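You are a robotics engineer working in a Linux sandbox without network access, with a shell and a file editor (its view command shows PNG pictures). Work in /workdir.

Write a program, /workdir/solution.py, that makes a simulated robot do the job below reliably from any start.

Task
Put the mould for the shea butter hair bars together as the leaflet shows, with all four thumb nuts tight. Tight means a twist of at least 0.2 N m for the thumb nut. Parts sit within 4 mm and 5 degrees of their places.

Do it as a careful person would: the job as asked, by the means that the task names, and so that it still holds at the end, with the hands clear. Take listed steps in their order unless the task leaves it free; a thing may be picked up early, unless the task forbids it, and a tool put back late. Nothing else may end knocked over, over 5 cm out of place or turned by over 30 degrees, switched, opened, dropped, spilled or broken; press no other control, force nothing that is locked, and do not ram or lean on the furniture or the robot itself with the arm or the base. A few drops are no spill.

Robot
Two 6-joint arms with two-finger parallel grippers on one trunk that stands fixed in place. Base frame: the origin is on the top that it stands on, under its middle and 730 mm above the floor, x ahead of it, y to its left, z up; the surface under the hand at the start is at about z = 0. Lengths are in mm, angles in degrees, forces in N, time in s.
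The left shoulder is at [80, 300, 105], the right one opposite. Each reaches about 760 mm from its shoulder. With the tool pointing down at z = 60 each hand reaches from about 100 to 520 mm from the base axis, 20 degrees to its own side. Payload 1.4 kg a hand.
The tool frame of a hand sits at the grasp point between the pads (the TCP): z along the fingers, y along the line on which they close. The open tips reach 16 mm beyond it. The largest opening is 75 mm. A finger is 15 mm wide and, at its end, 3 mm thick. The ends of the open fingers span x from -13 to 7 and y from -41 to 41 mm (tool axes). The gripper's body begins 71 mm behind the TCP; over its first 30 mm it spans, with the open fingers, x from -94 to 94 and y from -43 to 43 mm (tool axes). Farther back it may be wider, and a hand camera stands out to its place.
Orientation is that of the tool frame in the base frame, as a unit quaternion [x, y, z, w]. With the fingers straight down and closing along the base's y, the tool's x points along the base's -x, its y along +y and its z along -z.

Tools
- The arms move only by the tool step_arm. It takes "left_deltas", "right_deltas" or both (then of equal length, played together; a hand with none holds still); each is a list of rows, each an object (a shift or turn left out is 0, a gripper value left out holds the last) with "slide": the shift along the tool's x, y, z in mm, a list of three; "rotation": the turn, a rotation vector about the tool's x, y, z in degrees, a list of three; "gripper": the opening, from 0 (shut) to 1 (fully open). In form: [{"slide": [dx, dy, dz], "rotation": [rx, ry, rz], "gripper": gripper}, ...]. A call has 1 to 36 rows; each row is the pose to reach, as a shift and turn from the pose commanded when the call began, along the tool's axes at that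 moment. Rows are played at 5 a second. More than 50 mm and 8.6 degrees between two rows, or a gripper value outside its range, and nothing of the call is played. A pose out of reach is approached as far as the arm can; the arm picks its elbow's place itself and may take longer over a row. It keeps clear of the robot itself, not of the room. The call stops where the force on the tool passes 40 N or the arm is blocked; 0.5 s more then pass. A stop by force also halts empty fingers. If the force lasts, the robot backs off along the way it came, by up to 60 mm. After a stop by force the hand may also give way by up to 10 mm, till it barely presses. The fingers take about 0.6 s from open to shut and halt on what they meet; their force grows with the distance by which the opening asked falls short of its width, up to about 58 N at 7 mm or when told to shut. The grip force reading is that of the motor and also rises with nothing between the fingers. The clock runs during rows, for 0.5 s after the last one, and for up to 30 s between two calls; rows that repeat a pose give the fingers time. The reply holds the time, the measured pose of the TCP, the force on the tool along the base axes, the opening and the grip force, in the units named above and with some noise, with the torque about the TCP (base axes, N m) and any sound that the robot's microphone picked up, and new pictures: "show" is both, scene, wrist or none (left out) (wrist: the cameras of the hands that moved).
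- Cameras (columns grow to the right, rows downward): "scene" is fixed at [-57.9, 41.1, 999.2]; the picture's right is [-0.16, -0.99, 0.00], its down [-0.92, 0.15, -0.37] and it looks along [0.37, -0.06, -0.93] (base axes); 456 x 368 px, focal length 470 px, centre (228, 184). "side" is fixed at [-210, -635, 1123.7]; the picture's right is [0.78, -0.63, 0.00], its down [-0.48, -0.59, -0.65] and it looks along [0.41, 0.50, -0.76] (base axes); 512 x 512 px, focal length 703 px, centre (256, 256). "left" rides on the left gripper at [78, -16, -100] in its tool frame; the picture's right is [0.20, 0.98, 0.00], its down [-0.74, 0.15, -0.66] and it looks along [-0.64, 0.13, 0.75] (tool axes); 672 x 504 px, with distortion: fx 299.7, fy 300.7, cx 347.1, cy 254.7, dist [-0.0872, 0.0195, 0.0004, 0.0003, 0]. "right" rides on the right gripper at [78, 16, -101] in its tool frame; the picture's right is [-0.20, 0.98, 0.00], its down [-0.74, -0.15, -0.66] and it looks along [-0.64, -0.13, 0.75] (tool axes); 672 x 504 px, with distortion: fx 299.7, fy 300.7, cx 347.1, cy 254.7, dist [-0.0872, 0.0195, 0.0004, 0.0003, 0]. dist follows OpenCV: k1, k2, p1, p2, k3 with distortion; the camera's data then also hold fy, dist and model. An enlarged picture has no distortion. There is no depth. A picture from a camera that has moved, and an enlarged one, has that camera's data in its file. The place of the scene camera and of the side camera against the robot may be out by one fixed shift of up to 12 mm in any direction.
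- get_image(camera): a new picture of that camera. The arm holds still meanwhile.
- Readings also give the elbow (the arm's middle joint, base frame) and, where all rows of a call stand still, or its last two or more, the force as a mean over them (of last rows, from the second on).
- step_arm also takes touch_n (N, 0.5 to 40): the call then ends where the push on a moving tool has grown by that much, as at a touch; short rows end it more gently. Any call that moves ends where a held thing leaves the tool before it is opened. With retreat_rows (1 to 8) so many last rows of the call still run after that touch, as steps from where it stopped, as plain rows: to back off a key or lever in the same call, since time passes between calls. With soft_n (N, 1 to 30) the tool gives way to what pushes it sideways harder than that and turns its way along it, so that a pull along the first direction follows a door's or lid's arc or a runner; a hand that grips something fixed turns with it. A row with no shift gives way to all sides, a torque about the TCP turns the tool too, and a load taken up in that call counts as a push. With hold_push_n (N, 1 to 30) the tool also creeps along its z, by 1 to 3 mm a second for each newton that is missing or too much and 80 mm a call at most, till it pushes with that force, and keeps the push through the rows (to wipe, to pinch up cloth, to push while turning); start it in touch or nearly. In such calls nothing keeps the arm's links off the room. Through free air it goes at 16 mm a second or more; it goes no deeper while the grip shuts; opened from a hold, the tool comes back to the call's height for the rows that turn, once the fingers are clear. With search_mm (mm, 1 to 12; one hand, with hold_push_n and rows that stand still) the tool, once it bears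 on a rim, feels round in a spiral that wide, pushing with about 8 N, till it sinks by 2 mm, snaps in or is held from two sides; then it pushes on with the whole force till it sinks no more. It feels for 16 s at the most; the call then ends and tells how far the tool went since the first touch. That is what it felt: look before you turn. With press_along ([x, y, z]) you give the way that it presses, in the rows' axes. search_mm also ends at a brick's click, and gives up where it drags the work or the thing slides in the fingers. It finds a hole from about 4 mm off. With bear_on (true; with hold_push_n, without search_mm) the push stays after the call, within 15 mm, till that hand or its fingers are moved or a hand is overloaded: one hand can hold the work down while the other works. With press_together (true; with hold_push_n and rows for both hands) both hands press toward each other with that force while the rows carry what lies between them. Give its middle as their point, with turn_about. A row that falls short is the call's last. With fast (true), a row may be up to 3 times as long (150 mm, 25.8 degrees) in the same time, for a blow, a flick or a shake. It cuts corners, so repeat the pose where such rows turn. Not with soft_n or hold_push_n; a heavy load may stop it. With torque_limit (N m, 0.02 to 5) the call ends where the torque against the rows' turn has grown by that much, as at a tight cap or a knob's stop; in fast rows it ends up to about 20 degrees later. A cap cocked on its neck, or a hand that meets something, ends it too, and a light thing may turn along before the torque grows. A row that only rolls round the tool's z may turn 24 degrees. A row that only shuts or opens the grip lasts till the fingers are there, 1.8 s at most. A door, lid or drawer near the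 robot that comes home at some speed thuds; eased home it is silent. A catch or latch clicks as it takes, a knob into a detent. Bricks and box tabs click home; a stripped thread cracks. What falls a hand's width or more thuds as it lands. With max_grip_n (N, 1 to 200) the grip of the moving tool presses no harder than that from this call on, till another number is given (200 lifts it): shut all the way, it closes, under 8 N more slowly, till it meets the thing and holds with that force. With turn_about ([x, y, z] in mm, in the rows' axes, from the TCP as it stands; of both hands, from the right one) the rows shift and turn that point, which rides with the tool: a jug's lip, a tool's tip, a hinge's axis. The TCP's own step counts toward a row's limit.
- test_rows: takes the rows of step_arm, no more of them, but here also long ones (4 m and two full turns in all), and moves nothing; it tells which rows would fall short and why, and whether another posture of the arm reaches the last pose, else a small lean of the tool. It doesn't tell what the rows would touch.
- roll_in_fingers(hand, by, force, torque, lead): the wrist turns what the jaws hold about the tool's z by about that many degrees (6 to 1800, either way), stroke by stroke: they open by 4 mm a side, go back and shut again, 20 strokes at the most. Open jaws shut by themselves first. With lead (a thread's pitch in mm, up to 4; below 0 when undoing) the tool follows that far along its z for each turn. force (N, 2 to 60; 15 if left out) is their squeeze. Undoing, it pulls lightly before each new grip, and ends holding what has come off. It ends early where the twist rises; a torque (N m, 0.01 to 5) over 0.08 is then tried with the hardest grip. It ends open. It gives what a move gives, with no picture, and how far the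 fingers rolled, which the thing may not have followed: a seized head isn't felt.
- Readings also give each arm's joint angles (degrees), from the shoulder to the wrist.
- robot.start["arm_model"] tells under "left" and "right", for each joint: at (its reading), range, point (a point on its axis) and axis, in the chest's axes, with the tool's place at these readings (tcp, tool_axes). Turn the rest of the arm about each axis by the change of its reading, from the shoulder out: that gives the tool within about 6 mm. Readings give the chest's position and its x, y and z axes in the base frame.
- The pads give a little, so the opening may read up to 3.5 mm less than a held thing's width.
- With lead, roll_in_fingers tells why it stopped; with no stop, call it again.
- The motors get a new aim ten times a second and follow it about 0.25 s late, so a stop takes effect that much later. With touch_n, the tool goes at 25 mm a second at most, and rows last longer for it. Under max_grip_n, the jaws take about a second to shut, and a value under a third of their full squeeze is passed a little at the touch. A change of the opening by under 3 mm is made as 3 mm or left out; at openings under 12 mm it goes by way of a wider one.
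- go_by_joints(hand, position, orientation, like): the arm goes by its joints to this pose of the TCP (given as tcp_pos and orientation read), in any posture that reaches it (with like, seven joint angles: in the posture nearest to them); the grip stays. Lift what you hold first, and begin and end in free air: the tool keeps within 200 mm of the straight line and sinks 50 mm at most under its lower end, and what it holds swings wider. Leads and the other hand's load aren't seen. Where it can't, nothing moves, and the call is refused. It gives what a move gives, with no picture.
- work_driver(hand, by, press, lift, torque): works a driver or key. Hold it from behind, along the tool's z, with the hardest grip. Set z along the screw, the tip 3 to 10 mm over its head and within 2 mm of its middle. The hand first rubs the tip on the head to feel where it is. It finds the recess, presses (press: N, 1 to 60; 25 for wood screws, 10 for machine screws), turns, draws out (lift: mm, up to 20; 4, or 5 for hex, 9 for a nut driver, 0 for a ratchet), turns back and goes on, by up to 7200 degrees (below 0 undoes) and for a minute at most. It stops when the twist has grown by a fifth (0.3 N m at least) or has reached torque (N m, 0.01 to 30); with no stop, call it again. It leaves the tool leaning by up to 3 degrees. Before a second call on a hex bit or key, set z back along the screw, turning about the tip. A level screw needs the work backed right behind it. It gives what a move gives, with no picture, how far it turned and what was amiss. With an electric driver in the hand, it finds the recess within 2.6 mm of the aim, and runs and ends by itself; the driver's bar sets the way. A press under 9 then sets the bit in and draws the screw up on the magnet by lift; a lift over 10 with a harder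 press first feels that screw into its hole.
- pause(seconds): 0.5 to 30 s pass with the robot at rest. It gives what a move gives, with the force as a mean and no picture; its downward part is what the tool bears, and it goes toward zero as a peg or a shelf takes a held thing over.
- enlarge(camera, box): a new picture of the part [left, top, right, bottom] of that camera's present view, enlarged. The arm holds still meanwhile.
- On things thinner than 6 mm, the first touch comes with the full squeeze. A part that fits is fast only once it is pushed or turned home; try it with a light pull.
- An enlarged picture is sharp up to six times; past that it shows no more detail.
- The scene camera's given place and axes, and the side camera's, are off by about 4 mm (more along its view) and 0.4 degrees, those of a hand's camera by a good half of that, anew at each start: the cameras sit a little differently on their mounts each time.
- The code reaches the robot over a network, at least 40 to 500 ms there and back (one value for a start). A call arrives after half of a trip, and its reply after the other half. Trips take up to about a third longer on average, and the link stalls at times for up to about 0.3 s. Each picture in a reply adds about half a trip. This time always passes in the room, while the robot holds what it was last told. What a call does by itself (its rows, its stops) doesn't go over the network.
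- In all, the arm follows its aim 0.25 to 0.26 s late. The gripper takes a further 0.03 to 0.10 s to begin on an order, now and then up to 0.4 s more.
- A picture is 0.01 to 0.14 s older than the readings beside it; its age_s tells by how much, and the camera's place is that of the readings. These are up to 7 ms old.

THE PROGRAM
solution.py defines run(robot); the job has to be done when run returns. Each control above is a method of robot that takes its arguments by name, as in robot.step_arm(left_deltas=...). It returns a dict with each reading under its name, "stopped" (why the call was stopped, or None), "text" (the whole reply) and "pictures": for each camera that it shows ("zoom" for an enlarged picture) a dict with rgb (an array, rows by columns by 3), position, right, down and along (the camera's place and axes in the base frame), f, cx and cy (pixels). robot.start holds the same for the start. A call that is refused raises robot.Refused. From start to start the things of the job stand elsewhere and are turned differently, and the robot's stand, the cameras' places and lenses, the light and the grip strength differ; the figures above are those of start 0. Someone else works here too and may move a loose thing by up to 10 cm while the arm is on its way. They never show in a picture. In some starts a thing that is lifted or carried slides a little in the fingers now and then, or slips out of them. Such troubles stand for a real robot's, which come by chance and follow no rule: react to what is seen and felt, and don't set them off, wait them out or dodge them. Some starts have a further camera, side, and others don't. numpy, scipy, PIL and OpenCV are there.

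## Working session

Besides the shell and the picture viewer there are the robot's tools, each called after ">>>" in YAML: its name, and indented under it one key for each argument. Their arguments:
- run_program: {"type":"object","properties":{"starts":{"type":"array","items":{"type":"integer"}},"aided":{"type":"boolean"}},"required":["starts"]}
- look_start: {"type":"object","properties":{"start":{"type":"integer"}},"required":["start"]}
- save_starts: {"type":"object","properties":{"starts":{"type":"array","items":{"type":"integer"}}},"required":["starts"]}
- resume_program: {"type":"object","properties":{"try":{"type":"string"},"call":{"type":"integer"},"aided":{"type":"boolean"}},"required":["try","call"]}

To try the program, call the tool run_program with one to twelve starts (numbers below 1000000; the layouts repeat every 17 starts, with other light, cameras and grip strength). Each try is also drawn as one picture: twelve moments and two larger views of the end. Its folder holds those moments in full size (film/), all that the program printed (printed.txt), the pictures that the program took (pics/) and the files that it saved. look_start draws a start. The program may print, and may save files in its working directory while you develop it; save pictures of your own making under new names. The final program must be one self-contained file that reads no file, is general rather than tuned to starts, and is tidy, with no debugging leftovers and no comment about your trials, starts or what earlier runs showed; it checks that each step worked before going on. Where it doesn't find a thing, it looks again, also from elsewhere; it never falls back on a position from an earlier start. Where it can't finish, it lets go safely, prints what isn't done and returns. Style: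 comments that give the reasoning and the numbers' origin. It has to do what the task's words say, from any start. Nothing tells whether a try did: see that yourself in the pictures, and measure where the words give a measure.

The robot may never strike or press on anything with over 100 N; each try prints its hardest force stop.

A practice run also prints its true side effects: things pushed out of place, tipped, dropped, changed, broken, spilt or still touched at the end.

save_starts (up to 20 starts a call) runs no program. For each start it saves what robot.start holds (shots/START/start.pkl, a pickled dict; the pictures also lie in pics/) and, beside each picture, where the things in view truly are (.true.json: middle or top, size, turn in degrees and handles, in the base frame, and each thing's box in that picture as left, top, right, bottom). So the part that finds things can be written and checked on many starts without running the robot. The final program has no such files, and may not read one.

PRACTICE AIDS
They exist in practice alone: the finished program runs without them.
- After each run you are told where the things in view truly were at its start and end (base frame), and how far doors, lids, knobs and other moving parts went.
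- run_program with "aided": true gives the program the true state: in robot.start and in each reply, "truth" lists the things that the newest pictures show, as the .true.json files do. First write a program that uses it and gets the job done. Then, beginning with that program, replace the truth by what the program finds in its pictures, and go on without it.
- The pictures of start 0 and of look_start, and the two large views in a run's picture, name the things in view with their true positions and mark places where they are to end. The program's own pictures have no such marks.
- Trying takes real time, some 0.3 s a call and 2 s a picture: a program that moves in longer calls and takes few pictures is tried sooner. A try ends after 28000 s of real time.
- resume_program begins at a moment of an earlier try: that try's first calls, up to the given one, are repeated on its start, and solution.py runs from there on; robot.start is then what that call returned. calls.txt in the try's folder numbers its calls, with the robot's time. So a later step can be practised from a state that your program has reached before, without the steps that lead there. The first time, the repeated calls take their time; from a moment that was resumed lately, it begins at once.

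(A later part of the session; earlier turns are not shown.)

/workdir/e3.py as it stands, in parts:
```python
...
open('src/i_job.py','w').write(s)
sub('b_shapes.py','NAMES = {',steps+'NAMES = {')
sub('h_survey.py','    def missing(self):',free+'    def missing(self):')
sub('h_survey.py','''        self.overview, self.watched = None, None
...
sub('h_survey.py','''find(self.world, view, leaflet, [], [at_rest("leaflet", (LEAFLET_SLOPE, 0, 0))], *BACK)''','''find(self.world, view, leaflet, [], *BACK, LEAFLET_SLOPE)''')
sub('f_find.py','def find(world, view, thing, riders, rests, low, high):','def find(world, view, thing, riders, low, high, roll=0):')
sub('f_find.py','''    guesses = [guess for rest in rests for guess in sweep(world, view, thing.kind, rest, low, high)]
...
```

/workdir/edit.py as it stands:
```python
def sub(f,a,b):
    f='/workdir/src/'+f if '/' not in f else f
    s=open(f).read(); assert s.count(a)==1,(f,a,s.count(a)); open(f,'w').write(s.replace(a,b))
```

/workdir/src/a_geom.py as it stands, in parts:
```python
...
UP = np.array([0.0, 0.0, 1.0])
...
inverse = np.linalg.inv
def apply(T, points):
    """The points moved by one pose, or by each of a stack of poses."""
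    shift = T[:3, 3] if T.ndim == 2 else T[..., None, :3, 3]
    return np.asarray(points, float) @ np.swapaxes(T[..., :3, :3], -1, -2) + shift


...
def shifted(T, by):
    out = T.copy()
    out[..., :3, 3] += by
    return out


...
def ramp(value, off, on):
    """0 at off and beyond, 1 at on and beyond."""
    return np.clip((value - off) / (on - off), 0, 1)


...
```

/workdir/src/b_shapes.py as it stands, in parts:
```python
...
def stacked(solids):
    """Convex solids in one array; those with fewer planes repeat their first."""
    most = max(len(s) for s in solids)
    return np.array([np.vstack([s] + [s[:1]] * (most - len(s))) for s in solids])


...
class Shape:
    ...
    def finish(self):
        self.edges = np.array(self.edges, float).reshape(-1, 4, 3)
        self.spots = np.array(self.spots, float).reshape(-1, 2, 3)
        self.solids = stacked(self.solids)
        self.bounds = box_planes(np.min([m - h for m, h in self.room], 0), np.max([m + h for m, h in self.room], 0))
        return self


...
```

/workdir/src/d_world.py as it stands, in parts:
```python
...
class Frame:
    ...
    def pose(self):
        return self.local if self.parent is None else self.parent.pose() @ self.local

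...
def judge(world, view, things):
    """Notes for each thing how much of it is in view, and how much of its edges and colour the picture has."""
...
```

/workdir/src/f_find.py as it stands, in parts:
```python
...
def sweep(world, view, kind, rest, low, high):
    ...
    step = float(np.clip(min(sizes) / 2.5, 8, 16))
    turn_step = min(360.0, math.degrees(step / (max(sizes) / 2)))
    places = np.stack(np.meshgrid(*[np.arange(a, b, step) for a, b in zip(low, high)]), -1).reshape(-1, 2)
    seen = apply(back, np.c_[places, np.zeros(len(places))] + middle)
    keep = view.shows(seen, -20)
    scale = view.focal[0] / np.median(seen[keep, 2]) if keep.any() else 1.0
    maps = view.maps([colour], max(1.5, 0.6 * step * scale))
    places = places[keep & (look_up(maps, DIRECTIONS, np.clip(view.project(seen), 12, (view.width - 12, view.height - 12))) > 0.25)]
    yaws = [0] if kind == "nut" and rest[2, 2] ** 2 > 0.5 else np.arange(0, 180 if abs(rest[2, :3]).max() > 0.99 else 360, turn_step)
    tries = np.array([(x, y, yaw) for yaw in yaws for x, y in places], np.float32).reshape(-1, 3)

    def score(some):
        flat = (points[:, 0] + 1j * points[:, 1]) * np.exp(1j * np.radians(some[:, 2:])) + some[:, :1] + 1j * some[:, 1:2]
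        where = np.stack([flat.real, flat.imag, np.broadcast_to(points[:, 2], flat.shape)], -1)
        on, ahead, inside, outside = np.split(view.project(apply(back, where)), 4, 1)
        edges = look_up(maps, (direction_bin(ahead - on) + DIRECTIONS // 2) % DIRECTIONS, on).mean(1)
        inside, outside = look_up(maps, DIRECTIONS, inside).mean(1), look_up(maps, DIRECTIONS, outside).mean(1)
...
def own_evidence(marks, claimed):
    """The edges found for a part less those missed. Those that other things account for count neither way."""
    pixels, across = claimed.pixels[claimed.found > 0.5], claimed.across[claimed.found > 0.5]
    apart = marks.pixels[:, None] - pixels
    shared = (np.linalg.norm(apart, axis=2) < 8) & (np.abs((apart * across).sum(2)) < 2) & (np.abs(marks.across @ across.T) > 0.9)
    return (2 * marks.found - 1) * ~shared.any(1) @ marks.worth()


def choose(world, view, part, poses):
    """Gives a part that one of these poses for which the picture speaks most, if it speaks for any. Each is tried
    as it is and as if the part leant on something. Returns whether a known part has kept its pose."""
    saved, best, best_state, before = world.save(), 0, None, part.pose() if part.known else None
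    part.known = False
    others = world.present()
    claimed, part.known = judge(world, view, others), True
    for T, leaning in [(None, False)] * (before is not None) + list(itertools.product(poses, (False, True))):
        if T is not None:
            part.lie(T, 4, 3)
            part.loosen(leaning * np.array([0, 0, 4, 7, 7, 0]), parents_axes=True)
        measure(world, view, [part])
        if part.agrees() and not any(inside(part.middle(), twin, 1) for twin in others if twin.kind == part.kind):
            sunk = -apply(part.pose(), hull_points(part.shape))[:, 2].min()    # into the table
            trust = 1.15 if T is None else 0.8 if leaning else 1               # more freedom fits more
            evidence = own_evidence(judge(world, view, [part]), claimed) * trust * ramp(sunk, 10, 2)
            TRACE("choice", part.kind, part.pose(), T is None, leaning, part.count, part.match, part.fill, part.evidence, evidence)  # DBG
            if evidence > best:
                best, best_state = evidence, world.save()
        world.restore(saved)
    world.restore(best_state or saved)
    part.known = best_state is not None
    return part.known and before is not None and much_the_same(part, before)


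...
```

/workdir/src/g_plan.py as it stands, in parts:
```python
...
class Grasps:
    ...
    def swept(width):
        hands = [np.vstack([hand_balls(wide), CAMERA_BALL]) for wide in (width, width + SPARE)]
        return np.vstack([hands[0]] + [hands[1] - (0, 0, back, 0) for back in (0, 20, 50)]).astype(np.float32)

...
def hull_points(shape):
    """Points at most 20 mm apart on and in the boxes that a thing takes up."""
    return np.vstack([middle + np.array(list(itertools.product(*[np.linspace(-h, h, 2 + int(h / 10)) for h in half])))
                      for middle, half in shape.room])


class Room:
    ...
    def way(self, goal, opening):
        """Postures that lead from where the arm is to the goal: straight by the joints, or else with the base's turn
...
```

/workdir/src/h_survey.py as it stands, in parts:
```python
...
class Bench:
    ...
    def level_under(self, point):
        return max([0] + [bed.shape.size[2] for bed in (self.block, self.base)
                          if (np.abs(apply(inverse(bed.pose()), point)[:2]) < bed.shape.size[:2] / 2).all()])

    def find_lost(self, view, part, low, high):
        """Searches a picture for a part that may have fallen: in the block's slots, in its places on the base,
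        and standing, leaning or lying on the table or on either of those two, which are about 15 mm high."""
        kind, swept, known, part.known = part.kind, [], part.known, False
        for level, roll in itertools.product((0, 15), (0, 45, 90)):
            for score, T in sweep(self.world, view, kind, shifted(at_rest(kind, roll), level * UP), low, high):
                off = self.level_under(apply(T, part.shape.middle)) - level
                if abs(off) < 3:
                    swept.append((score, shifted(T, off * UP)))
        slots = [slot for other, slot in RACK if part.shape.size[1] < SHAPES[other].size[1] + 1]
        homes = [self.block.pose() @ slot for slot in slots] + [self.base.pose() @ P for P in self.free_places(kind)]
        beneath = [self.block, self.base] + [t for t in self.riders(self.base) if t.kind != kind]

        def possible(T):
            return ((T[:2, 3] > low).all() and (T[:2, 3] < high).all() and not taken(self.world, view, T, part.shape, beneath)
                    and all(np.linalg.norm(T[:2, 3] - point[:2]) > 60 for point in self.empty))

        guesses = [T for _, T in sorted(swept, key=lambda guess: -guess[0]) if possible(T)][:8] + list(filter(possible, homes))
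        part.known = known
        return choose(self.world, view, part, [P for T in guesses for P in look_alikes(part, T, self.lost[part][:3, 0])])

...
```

View /workdir/v/m.png

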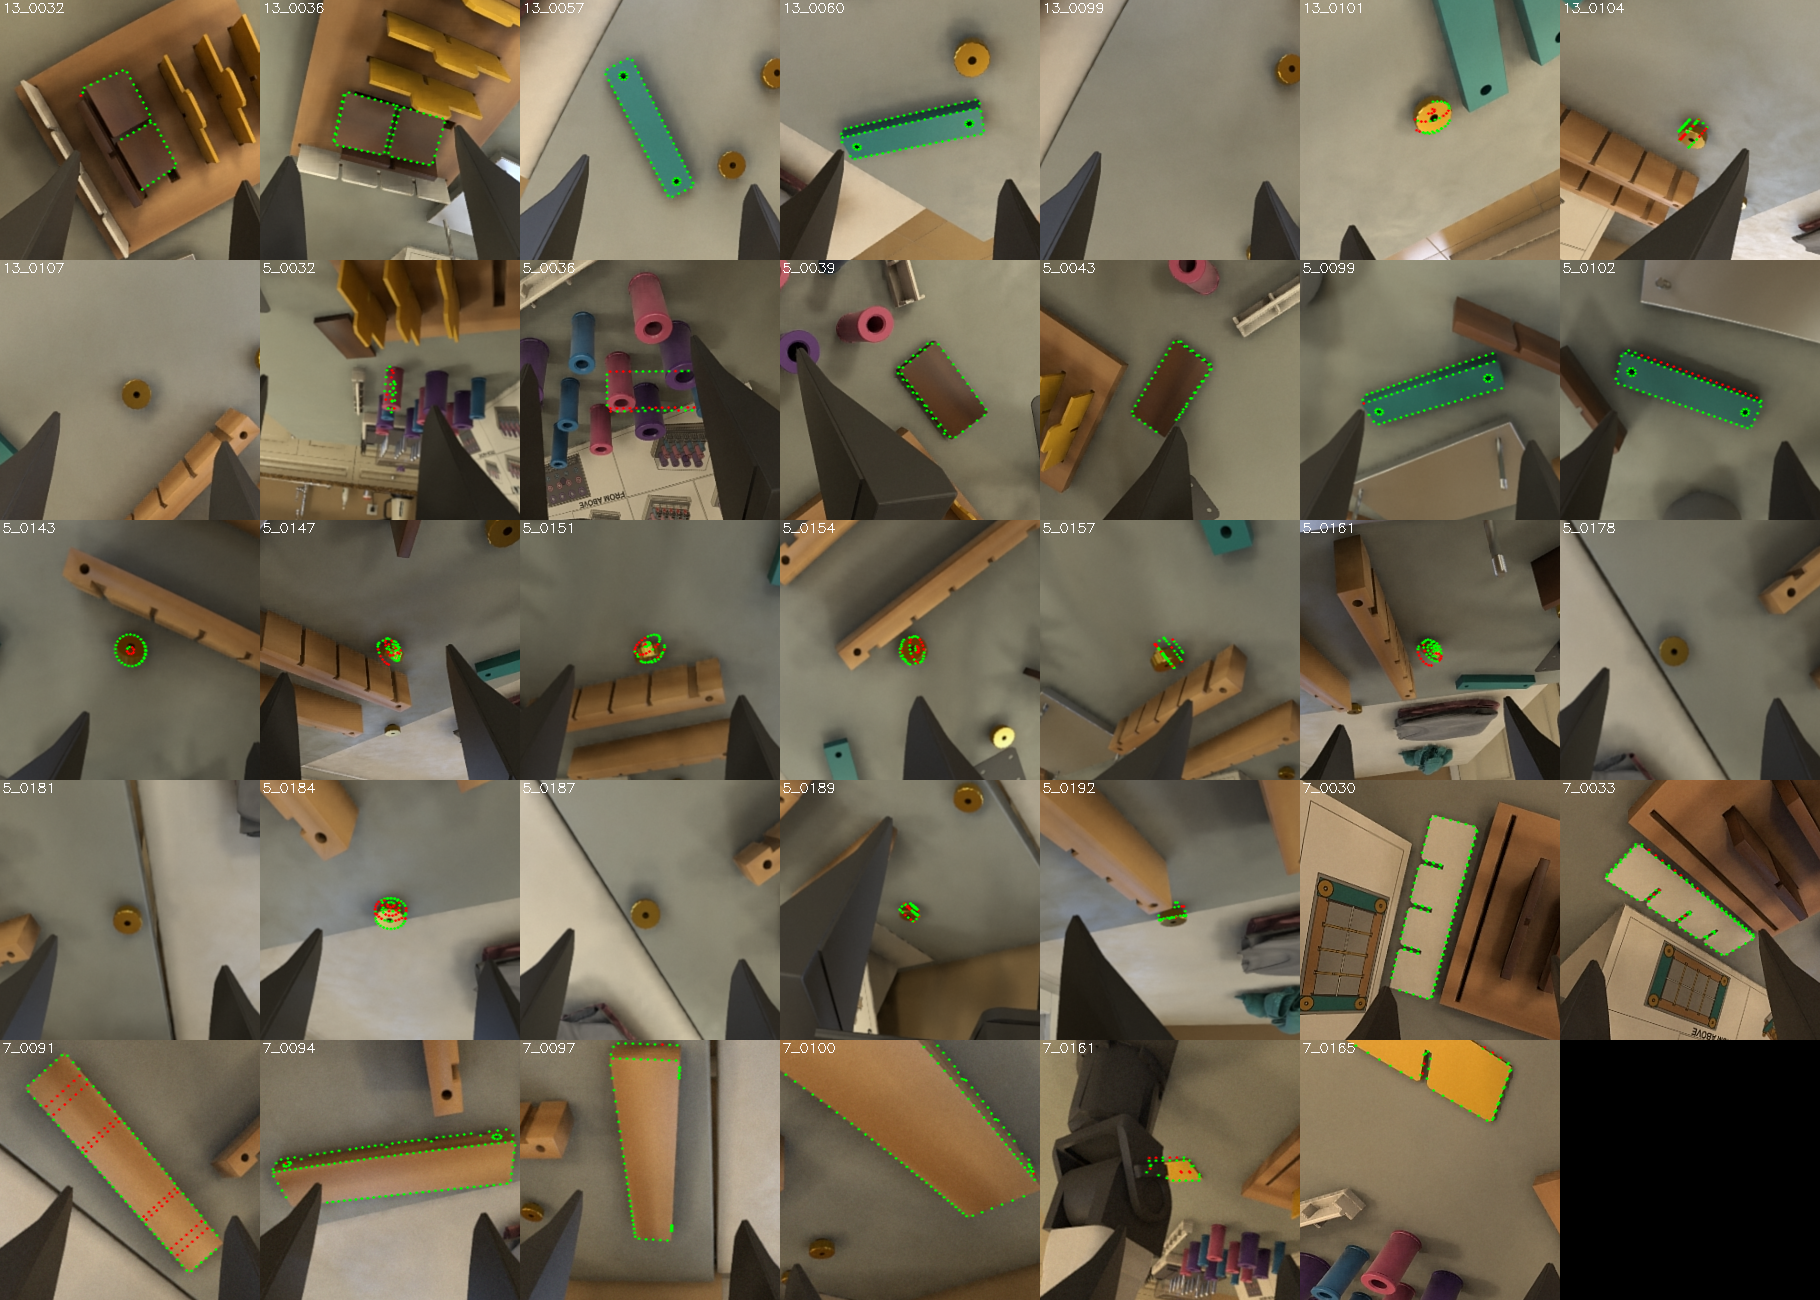

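View /workdir/v/m2.png

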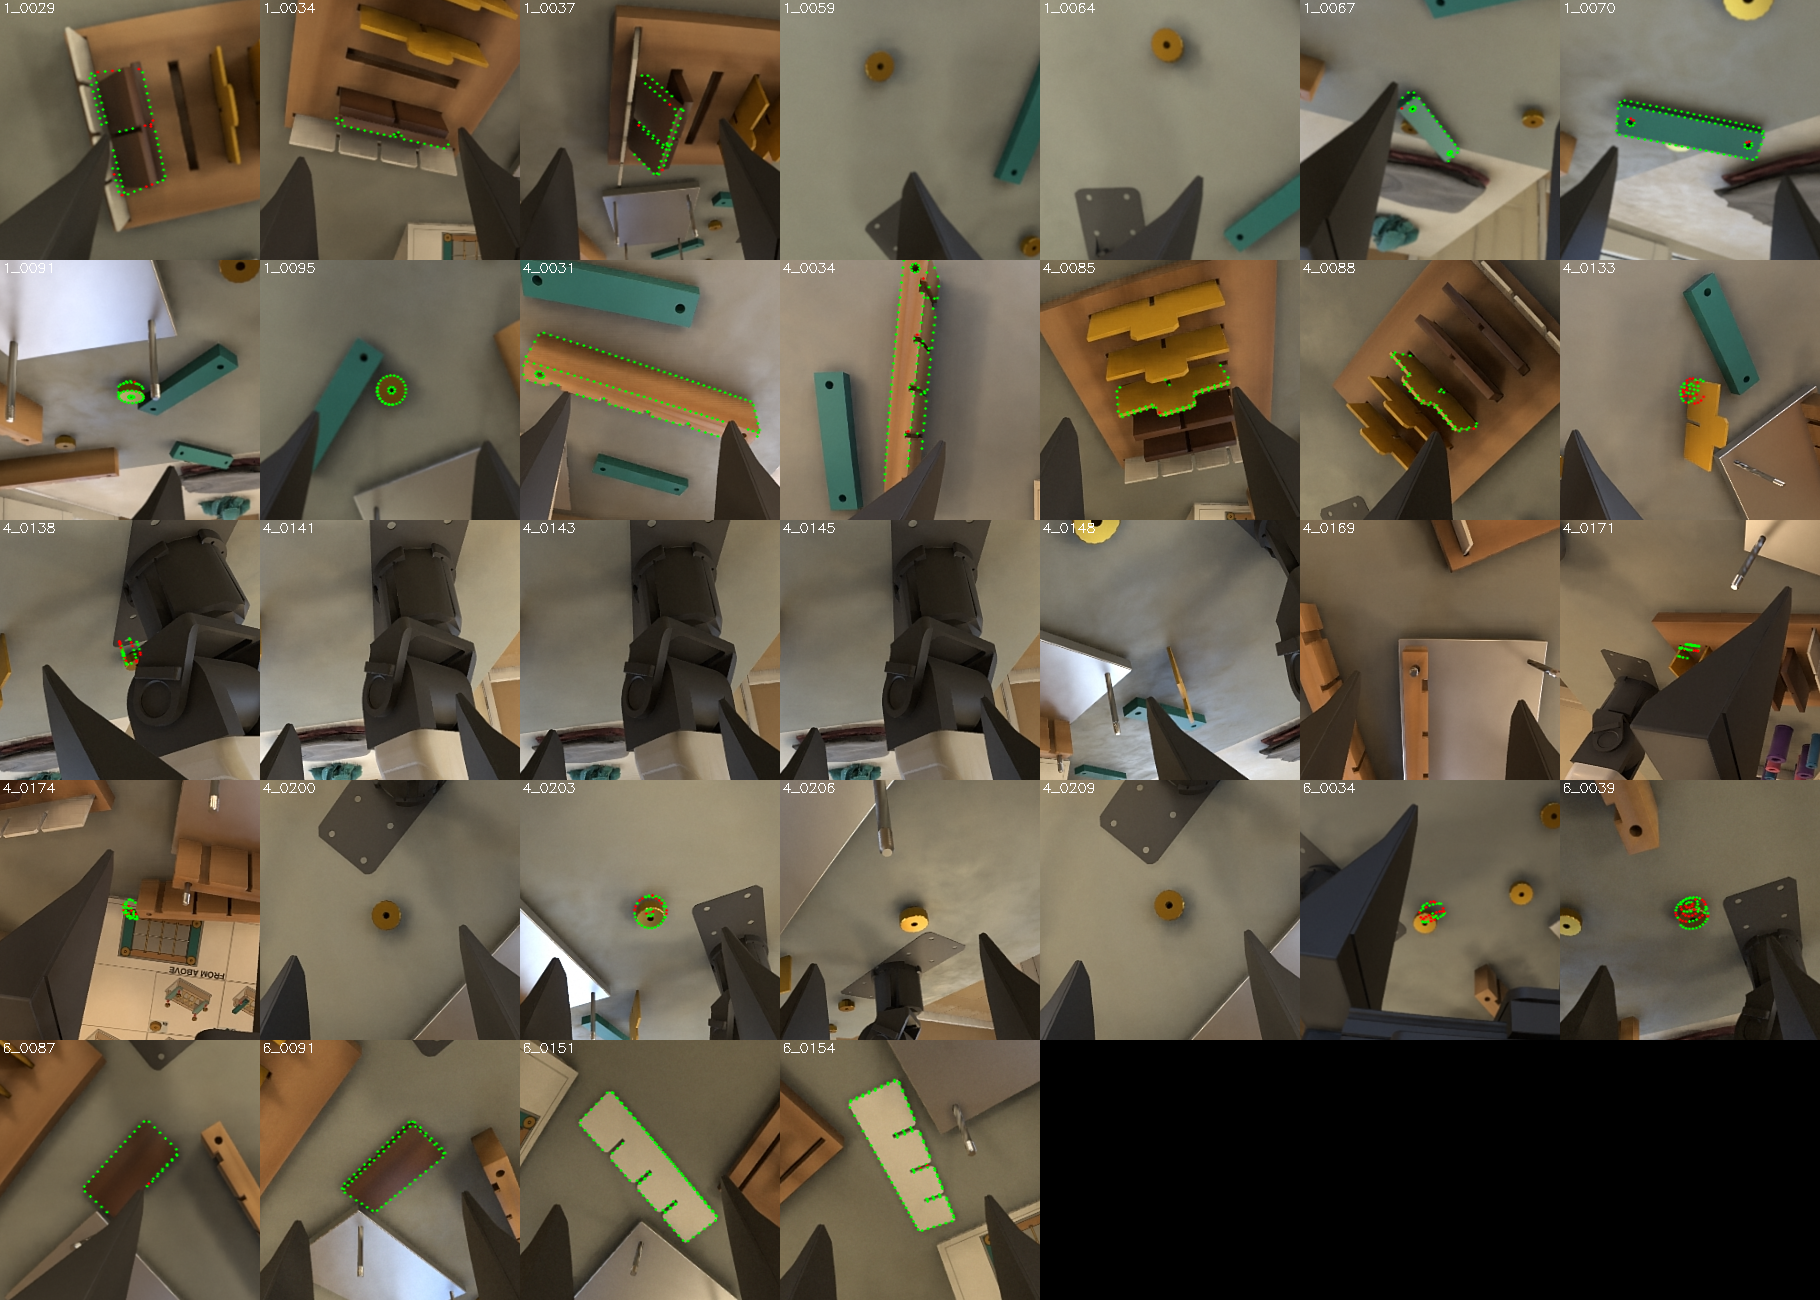

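```bash
cd /workdir; python3 - <<'E'
from edit import sub
sub('f_find.py','''    yaws = [0] if kind == "nut" and rest[2, 2] ** 2 > 0.5 else''','''    yaws = [0] if kind == "nut" and abs(rest[2, 2]) > 0.9 else''')
sub('f_find.py','''    """The edges found for a part less those missed. Those that other things account for count neither way."""''','''    """The edges found for a part less twice those missed. Those that other things account for count neither way."""''')
sub('f_find.py','''(2 * marks.found - 1) * ~shared''','''(3 * marks.found - 2) * ~shared''')
sub('f_find.py','''def choose(world, view, part, poses):''','''def unsupported(part, others):
    """By how much a part floats above the table and clear of the other things, or has sunk into the table."""
    points = apply(part.pose(), part.shape.corners)
    gaps = [np.linalg.norm(np.maximum(np.abs(apply(inverse(other.pose()), points) - middle) - half, 0), axis=1).min()
            for other in others for middle, half in other.shape.room]
    return abs(min([points[:, 2].min()] + gaps))


def choose(world, view, part, poses):''')
sub('f_find.py','''            sunk = -apply(part.pose(), hull_points(part.shape))[:, 2].min()    # into the table
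            trust = 1.15 if T is None else 0.8 if leaning else 1               # more freedom fits more
            evidence = own_evidence(judge(world, view, [part]), claimed) * trust * ramp(sunk, 10, 2)
''','''            trust = 1.15 if T is None else 0.8 if leaning else 1    # more freedom fits more
            evidence = own_evidence(judge(world, view, [part]), claimed) * trust * ramp(unsupported(part, others), 10, 2)
''')
sub('b_shapes.py','''        self.solids = stacked(self.solids)
''','''        self.solids = stacked(self.solids)
        ring = np.array([(math.cos(a), math.sin(a), 0) for a in np.radians(np.arange(0, 360, 30))])
        self.corners = np.vstack([*self.edges.transpose(1, 0, 2)[:2], *[rim[:3] + rim[3] * ring for rim in self.rims]])
''')
sub('h_survey.py','''                off = self.level_under(apply(T, part.shape.middle)) - level
                if abs(off) < 3:
                    swept.append((score, shifted(T, off * UP)))
''','''                under = self.level_under(apply(T, part.shape.middle))
                if abs(under - level) < 3:
                    swept.append((score, shifted(T, (under - apply(T, part.shape.corners)[:, 2].min()) * UP)))
''')
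E
./build.sh r_inj.py
(OMP_NUM_THREADS=1 python3 t27.py v/m.png 'snaps/7_*' 'snaps/13_*' 'snaps/5_*' > /tmp/a.txt 2>&1 & OMP_NUM_THREADS=1 python3 t27.py v/m2.png 'snaps/4_*' 'snaps/6_*' 'snaps/1_*' > /tmp/b.txt 2>&1; wait); cat /tmp/a.txt /tmp/b.txt | sed 's/array//g; s/ y \[[^]]*\]//' | cut -c1-170
```

```text
built 2648
13_0032 end was 0 kept 0 at [249.1  23.8  28.5] off [ 4.1 -5.2 -1.5] up [0.9, 0.15, 0.4] match 0.96 ev [(18.2, 23.7), (10.8, 15.7), (3.7, 7.0)] 3.7s
13_0036 end was 1 kept 1 at [247.1  23.8  29.4] off [ 2.1 -5.2 -0.6] up [0.82, 0.14, 0.56] match 1.00 ev [(39.4, 38.9), (-0.0, 1.3), (-1.6, 2.5)] 3.7s
13_0057 bar was 0 kept 0 at [128.7 675.1   7. ] off [ 3.7 -5.9 -0. ] up [0.0, 0.0, 1.0] match 1.00 ev [(39.2, 39.2), (24.8, 31.1), (-0.0, -4.8)] 1.9s
13_0060 bar was 1 kept 1 at [128.7 675.1   7. ] off [ 3.7 -5.9  0. ] up [0.0, 0.0, 1.0] match 1.00 ev [(50.4, 43.9), (43.9, 43.9), (35.1, 43.9)] 2.1s
13_0099 nut NOT FOUND [([103.6, -63.1,   8. ]), ([177.6,  44.9,   8. ]), ([ -65.4, -138.1,    8. ])] 2.5s
13_0101 nut NOT FOUND [([103.6, -63.1,   8. ]), ([177.6,  44.9,   8. ]), ([ -65.4, -138.1,    8. ])] 2.0s
13_0104 nut NOT FOUND [([103.6, -63.1,   8. ]), ([177.6,  44.9,   8. ]), ([ -65.4, -138.1,    8. ])] 2.1s
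13_0107 nut NOT FOUND [([1.4, 8.4, 8. ]), ([ 75.4, 116.4,   8. ]), ([-167.6,  -66.6,    8. ])] 1.2s
5_0032 end was 0 kept 0 at [ 251.9 -565.5   22.5] off [  68.9 -126.5   18.5] up [0.0, -0.0, 1.0] match 0.77 ev [(6.2, 11.1), (2.6, 10.5), (0.2, 5.4)] 2.9s
5_0036 end was 1 kept 0 at [ 345.4 -574.2   31.7] off [ 162.4 -135.2   27.7] up [0.17, -0.14, 0.98] match 0.67 ev [(0.1, 8.0), (-0.0, -0.7), (-0.0, 2.8)] 2.9s
5_0039 end was 0 kept 0 at [ 175. -439.    4.] off [-8. -0. -0.] up [0.92, 0.38, -0.0] match 1.00 ev [(26.6, 26.6), (21.3, 26.6), (13.5, 19.8)] 2.3s
5_0043 end was 1 kept 1 at [ 176.2 -438.3    4. ] off [-6.8  0.7  0. ] up [0.93, 0.38, 0.0] match 1.00 ev [(30.4, 26.5), (26.5, 26.5), (15.9, 22.1)] 3.2s
5_0099 bar was 0 kept 0 at [151.2  45.2   7. ] off [-13.8   1.2  -0. ] up [-0.0, -0.0, 1.0] match 1.00 ev [(38.6, 38.8), (29.1, 38.8), (2.8, 16.8)] 2.0s
5_0102 bar was 1 kept 1 at [151.3  45.4   6.9] off [-13.7   1.4  -0.1] up [-0.0, 0.0, 1.0] match 0.83 ev [(25.7, 29.7), (22.4, 29.7), (17.9, 29.7)] 2.4s
5_0143 nut was 0 kept 0 at [251.6 274.    8.2] off [-16.4   4.   -2.8] up [0.69, 0.15, 0.7] match 1.00 ev [(23.3, 31.3), (10.7, 18.4), (10.4, 16.4)] 3.2s
5_0147 nut was 0 kept 0 at [249.5 272.    6. ] off [-18.5   2.   -5. ] up [0.2, -0.08, 0.98] match 0.78 ev [(8.3, 18.7), (1.1, 16.3), (1.1, 12.0)] 2.9s
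5_0151 nut NOT FOUND [([16.2, -3.5, 11. ]), ([-128.8,  -57.5,    8. ])] 2.4s
5_0154 nut was 1 kept 0 at [251.7 271.9  10.7] off [-16.3   1.9  -0.3] up [0.57, 0.42, 0.71] match 0.95 ev [(23.4, 24.9), (20.2, 26.0), (6.9, 22.5)] 2.0s
5_0157 nut was 0 kept 0 at [249.4 285.6  10.8] off [-18.6  15.6  -0.2] up [-0.5, -0.5, 0.71] match 0.70 ev [(3.7, 14.6), (2.0, 12.0), (0.8, 15.9)] 2.8s
5_0161 nut was 1 kept 0 at [252.6 277.8  10.8] off [-15.4   7.8  -0.2] up [0.39, -0.59, 0.71] match 0.75 ev [(6.4, 13.1), (5.8, 19.7), (4.3, 19.3)] 2.2s
5_0178 nut NOT FOUND [([-105.5, -167. ,   11. ]), ([26.5,  8. ,  8. ])] 0.4s
5_0181 nut NOT FOUND [([20.7, -7.9,  8. ])] 1.3s
5_0184 nut NOT FOUND [([20.7, -7.9,  8. ])] 0.8s
5_0187 nut NOT FOUND [([22.2, -0.3,  8. ])] 0.6s
5_0189 nut NOT FOUND [([22.2, -0.3,  8. ])] 1.8s
5_0192 nut was 1 kept 0 at [377.2 436.1   8.2] off [-22.8  -8.9   0.2] up [0.01, 0.35, 0.94] match 0.86 ev [(1.8, 14.7), (0.5, 15.6), (-0.5, -2.6)] 2.8s
7_0030 long was 0 kept 0 at [ 470.  -309.3    1.5] off [ 8.  -8.3 -0.5] up [1.0, 0.05, 0.0] match 1.00 ev [(59.6, 59.6), (44.1, 55.1), (12.8, 30.2)] 4.2s
7_0033 long was 1 kept 1 at [ 470.  -308.2    1.5] off [ 8.  -7.2 -0.5] up [1.0, 0.06, -0.0] match 0.88 ev [(36.3, 43.5), (28.1, 35.6), (21.2, 47.8)] 4.4s
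7_0091 wall was 0 kept 0 at [430.8 346.6  10. ] off [  3.8 -10.4  -0. ] up [0.15, 0.99, 0.0] match 1.00 ev [(30.3, 30.3), (24.3, 30.3), (8.0, 35.5)] 4.0s
7_0094 wall was 1 kept 0 at [430.8 346.7   9.9] off [  3.8 -10.3  -0.1] up [0.15, 0.99, -0.0] match 0.99 ev [(65.3, 66.3), (52.2, 66.2), (1.7, 14.2)] 4.5s
7_0097 wall was 1 kept 1 at [430.7 346.8   9.8] off [  3.7 -10.2  -0.2] up [0.15, 0.99, -0.0] match 0.98 ev [(42.2, 37.3), (38.5, 38.5), (30.9, 38.6)] 4.8s
7_0100 wall was 1 kept 0 at [430.  348.4   9.9] off [ 3.  -8.6 -0.1] up [0.15, 0.99, -0.0] match 0.98 ev [(41.7, 42.7), (32.5, 41.6), (0.3, 14.5)] 5.1s
7_0161 cross NOT FOUND [([-48.3, -22.6,   2. ]), ([106.7,  93.4,  35. ]), ([142.7,  94.4,  35. ])] 3.1s
7_0165 cross was 1 kept 0 at [ 119.8 -446.7    0.9] off [  5.8 -10.7  -1.1] up [-0.67, 0.74, 0.01] match 0.90 ev [(16.3, 23.4), (15.6, 20.2), (-0.0, 0.3)] 3.6s
1_0029 end was 0 kept 0 at [297.3 -94.3  41. ] off [-4.7  7.7  5. ] up [0.76, -0.08, 0.64] match 0.76 ev [(7.8, 18.6), (5.9, 16.3), (2.4, 5.3)] 3.6s
1_0034 end was 1 kept 0 at [299.2 -95.5  36.6] off [-2.8  6.5  0.6] up [-0.57, 0.12, 0.81] match 0.99 ev [(11.9, 16.1), (3.9, 10.1), (2.3, 8.4)] 4.1s
1_0037 end was 1 kept 1 at [300.8 -95.3  35.6] off [-1.2  6.7 -0.4] up [-0.6, 0.1, 0.8] match 0.95 ev [(27.1, 27.5), (19.4, 27.8), (16.0, 23.4)] 2.9s
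1_0059 bar NOT FOUND [([126.4, 147. ,  14. ]), ([114.4, -81. ,   7. ])] 1.7s
1_0064 bar NOT FOUND [([126.4, 147. ,  14. ]), ([114.4, -81. ,   7. ])] 0.8s
1_0067 bar was 0 kept 0 at [247.1 615.   14.8] off [-6.9  7.   0.8] up [-0.55, -0.44, 0.71] match 0.98 ev [(27.7, 28.2), (22.6, 28.2), (12.6, 20.2)] 2.0s
1_0070 bar was 1 kept 1 at [246.9 615.   13.8] off [-7.1  7.  -0.2] up [-0.45, -0.36, 0.82] match 0.91 ev [(37.6, 37.8), (26.0, 37.6), (25.9, 37.8)] 2.2s
1_0091 nut was 0 kept 0 at [294.5 385.1   7.6] off [-5.5  7.1 -0.4] up [-0.0, 0.0, 1.0] match 0.97 ev [(30.3, 31.3), (27.3, 29.3), (21.8, 31.3)] 2.8s
1_0095 nut was 1 kept 1 at [294.3 384.9   7.4] off [-5.7  6.9 -0.6] up [0.0, -0.0, 1.0] match 1.00 ev [(32.6, 28.4), (28.4, 28.4), (23.4, 29.2)] 2.3s
4_0031 wall was 0 kept 0 at [372.  470.6  22.5] off [-3.   2.6 -0.5] up [-0.0, 0.0, 1.0] match 1.00 ev [(59.2, 59.2), (46.5, 58.2), (46.5, 58.2)] 3.7s
4_0034 wall was 1 kept 1 at [371.7 470.5  22.5] off [-3.3  2.5 -0.5] up [-0.0, 0.0, 1.0] match 0.97 ev [(67.4, 60.6), (60.1, 61.6), (58.6, 60.6)] 3.1s
4_0085 cross was 0 kept 0 at [ 239.8 -130.    40.1] off [-3.2  1.   0.1] up [-0.15, 0.06, 0.99] match 1.00 ev [(25.6, 32.0), (25.2, 32.0), (7.3, 15.8)] 2.3s
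4_0088 cross was 1 kept 1 at [ 239.3 -130.1   40.1] off [-3.7  0.9  0.1] up [-0.16, 0.06, 0.98] match 0.97 ev [(31.1, 28.0), (21.0, 22.8), (20.8, 27.0)] 2.5s
4_0133 nut NOT FOUND [([-62.6, -56.4,   8. ]), ([-103.6,   83.6,    8. ])] 1.9s
4_0138 nut was 1 kept 0 at [ 72.5 406.4  13.8] off [  5.5 -17.6   5.8] up [0.96, 0.28, -0.09] match 0.71 ev [(1.9, 17.0), (-2.1, 4.4), (-4.7, 6.7)] 2.3s
4_0141 nut NOT FOUND [([-2.7,  6.7,  8. ]), ([-43.7, 146.7,   8. ])] 2.3s
4_0143 nut NOT FOUND [([-2.7,  6.7,  8. ]), ([-43.7, 146.7,   8. ])] 2.3s
4_0145 nut NOT FOUND [([-2.7,  6.7,  8. ]), ([-43.7, 146.7,   8. ])] 2.4s
4_0148 nut NOT FOUND [([-131. ,   97.3,    8. ]), ([ -67. , -142.7,    8. ])] 2.5s
4_0169 nut NOT FOUND [] 1.4s
4_0171 nut NOT FOUND [] 1.0s
4_0174 nut was 0 kept 0 at [498.3  24.3  18.4] off [ 367.3 -159.7   10.4] up [-0.0, -0.02, -1.0] match 0.84 ev [(12.0, 18.9), (5.7, 15.2), (3.3, 11.6)] 1.9s
4_0200 nut NOT FOUND [([ 4.8, -6.1,  8. ])] 1.9s
4_0203 nut NOT FOUND [([ 4.4, -3.3,  8. ])] 3.4s
4_0206 nut was 1 kept 0 at [138.8 170.9  19.3] off [  7.8 -13.1  11.3] up [0.67, -0.58, 0.45] match 0.62 ev [(0.1, 6.9), (-9.4, 10.7), (-10.3, 18.0)] 2.1s
4_0209 nut NOT FOUND [([-0.1,  5.2,  8. ])] 2.0s
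6_0034 nut NOT FOUND [([ -91.9, -158.1,    8. ]), ([  98.1, -152.1,    8. ]), ([161.1, -73.1,   8. ])] 2.4s
6_0039 nut was 1 kept 0 at [116.6 179.5  20.9] off [ -7.4 -20.5  12.9] up [-0.06, 0.63, 0.77] match 0.67 ev [(3.5, 14.4), (-1.4, 14.5), (-1.9, -1.8)] 3.2s
6_0087 end was 0 kept 0 at [ 173.8 -145.2    4. ] off [-4.2 -0.2 -0. ] up [-0.09, 1.0, -0.0] match 0.99 ev [(21.1, 21.5), (12.1, 18.3), (10.5, 14.6)] 3.2s
6_0091 end was 1 kept 1 at [ 173.9 -145.3    4. ] off [-4.1 -0.3  0. ] up [-0.09, 1.0, -0.0] match 1.00 ev [(36.7, 31.9), (31.0, 31.3), (24.6, 31.1)] 4.6s
6_0151 long was 0 kept 0 at [ 395.1 -180.1    1.5] off [-1.9 -0.1 -0.5] up [0.15, 0.99, 0.0] match 1.00 ev [(55.7, 55.7), (44.5, 55.7), (18.5, 32.1)] 4.1s
6_0154 long was 1 kept 1 at [ 395.  -179.8    1.5] off [-2.   0.2 -0.5] up [0.15, 0.99, -0.0] match 0.97 ev [(66.9, 60.2), (61.2, 62.2), (30.5, 45.8)] 6.0s
```

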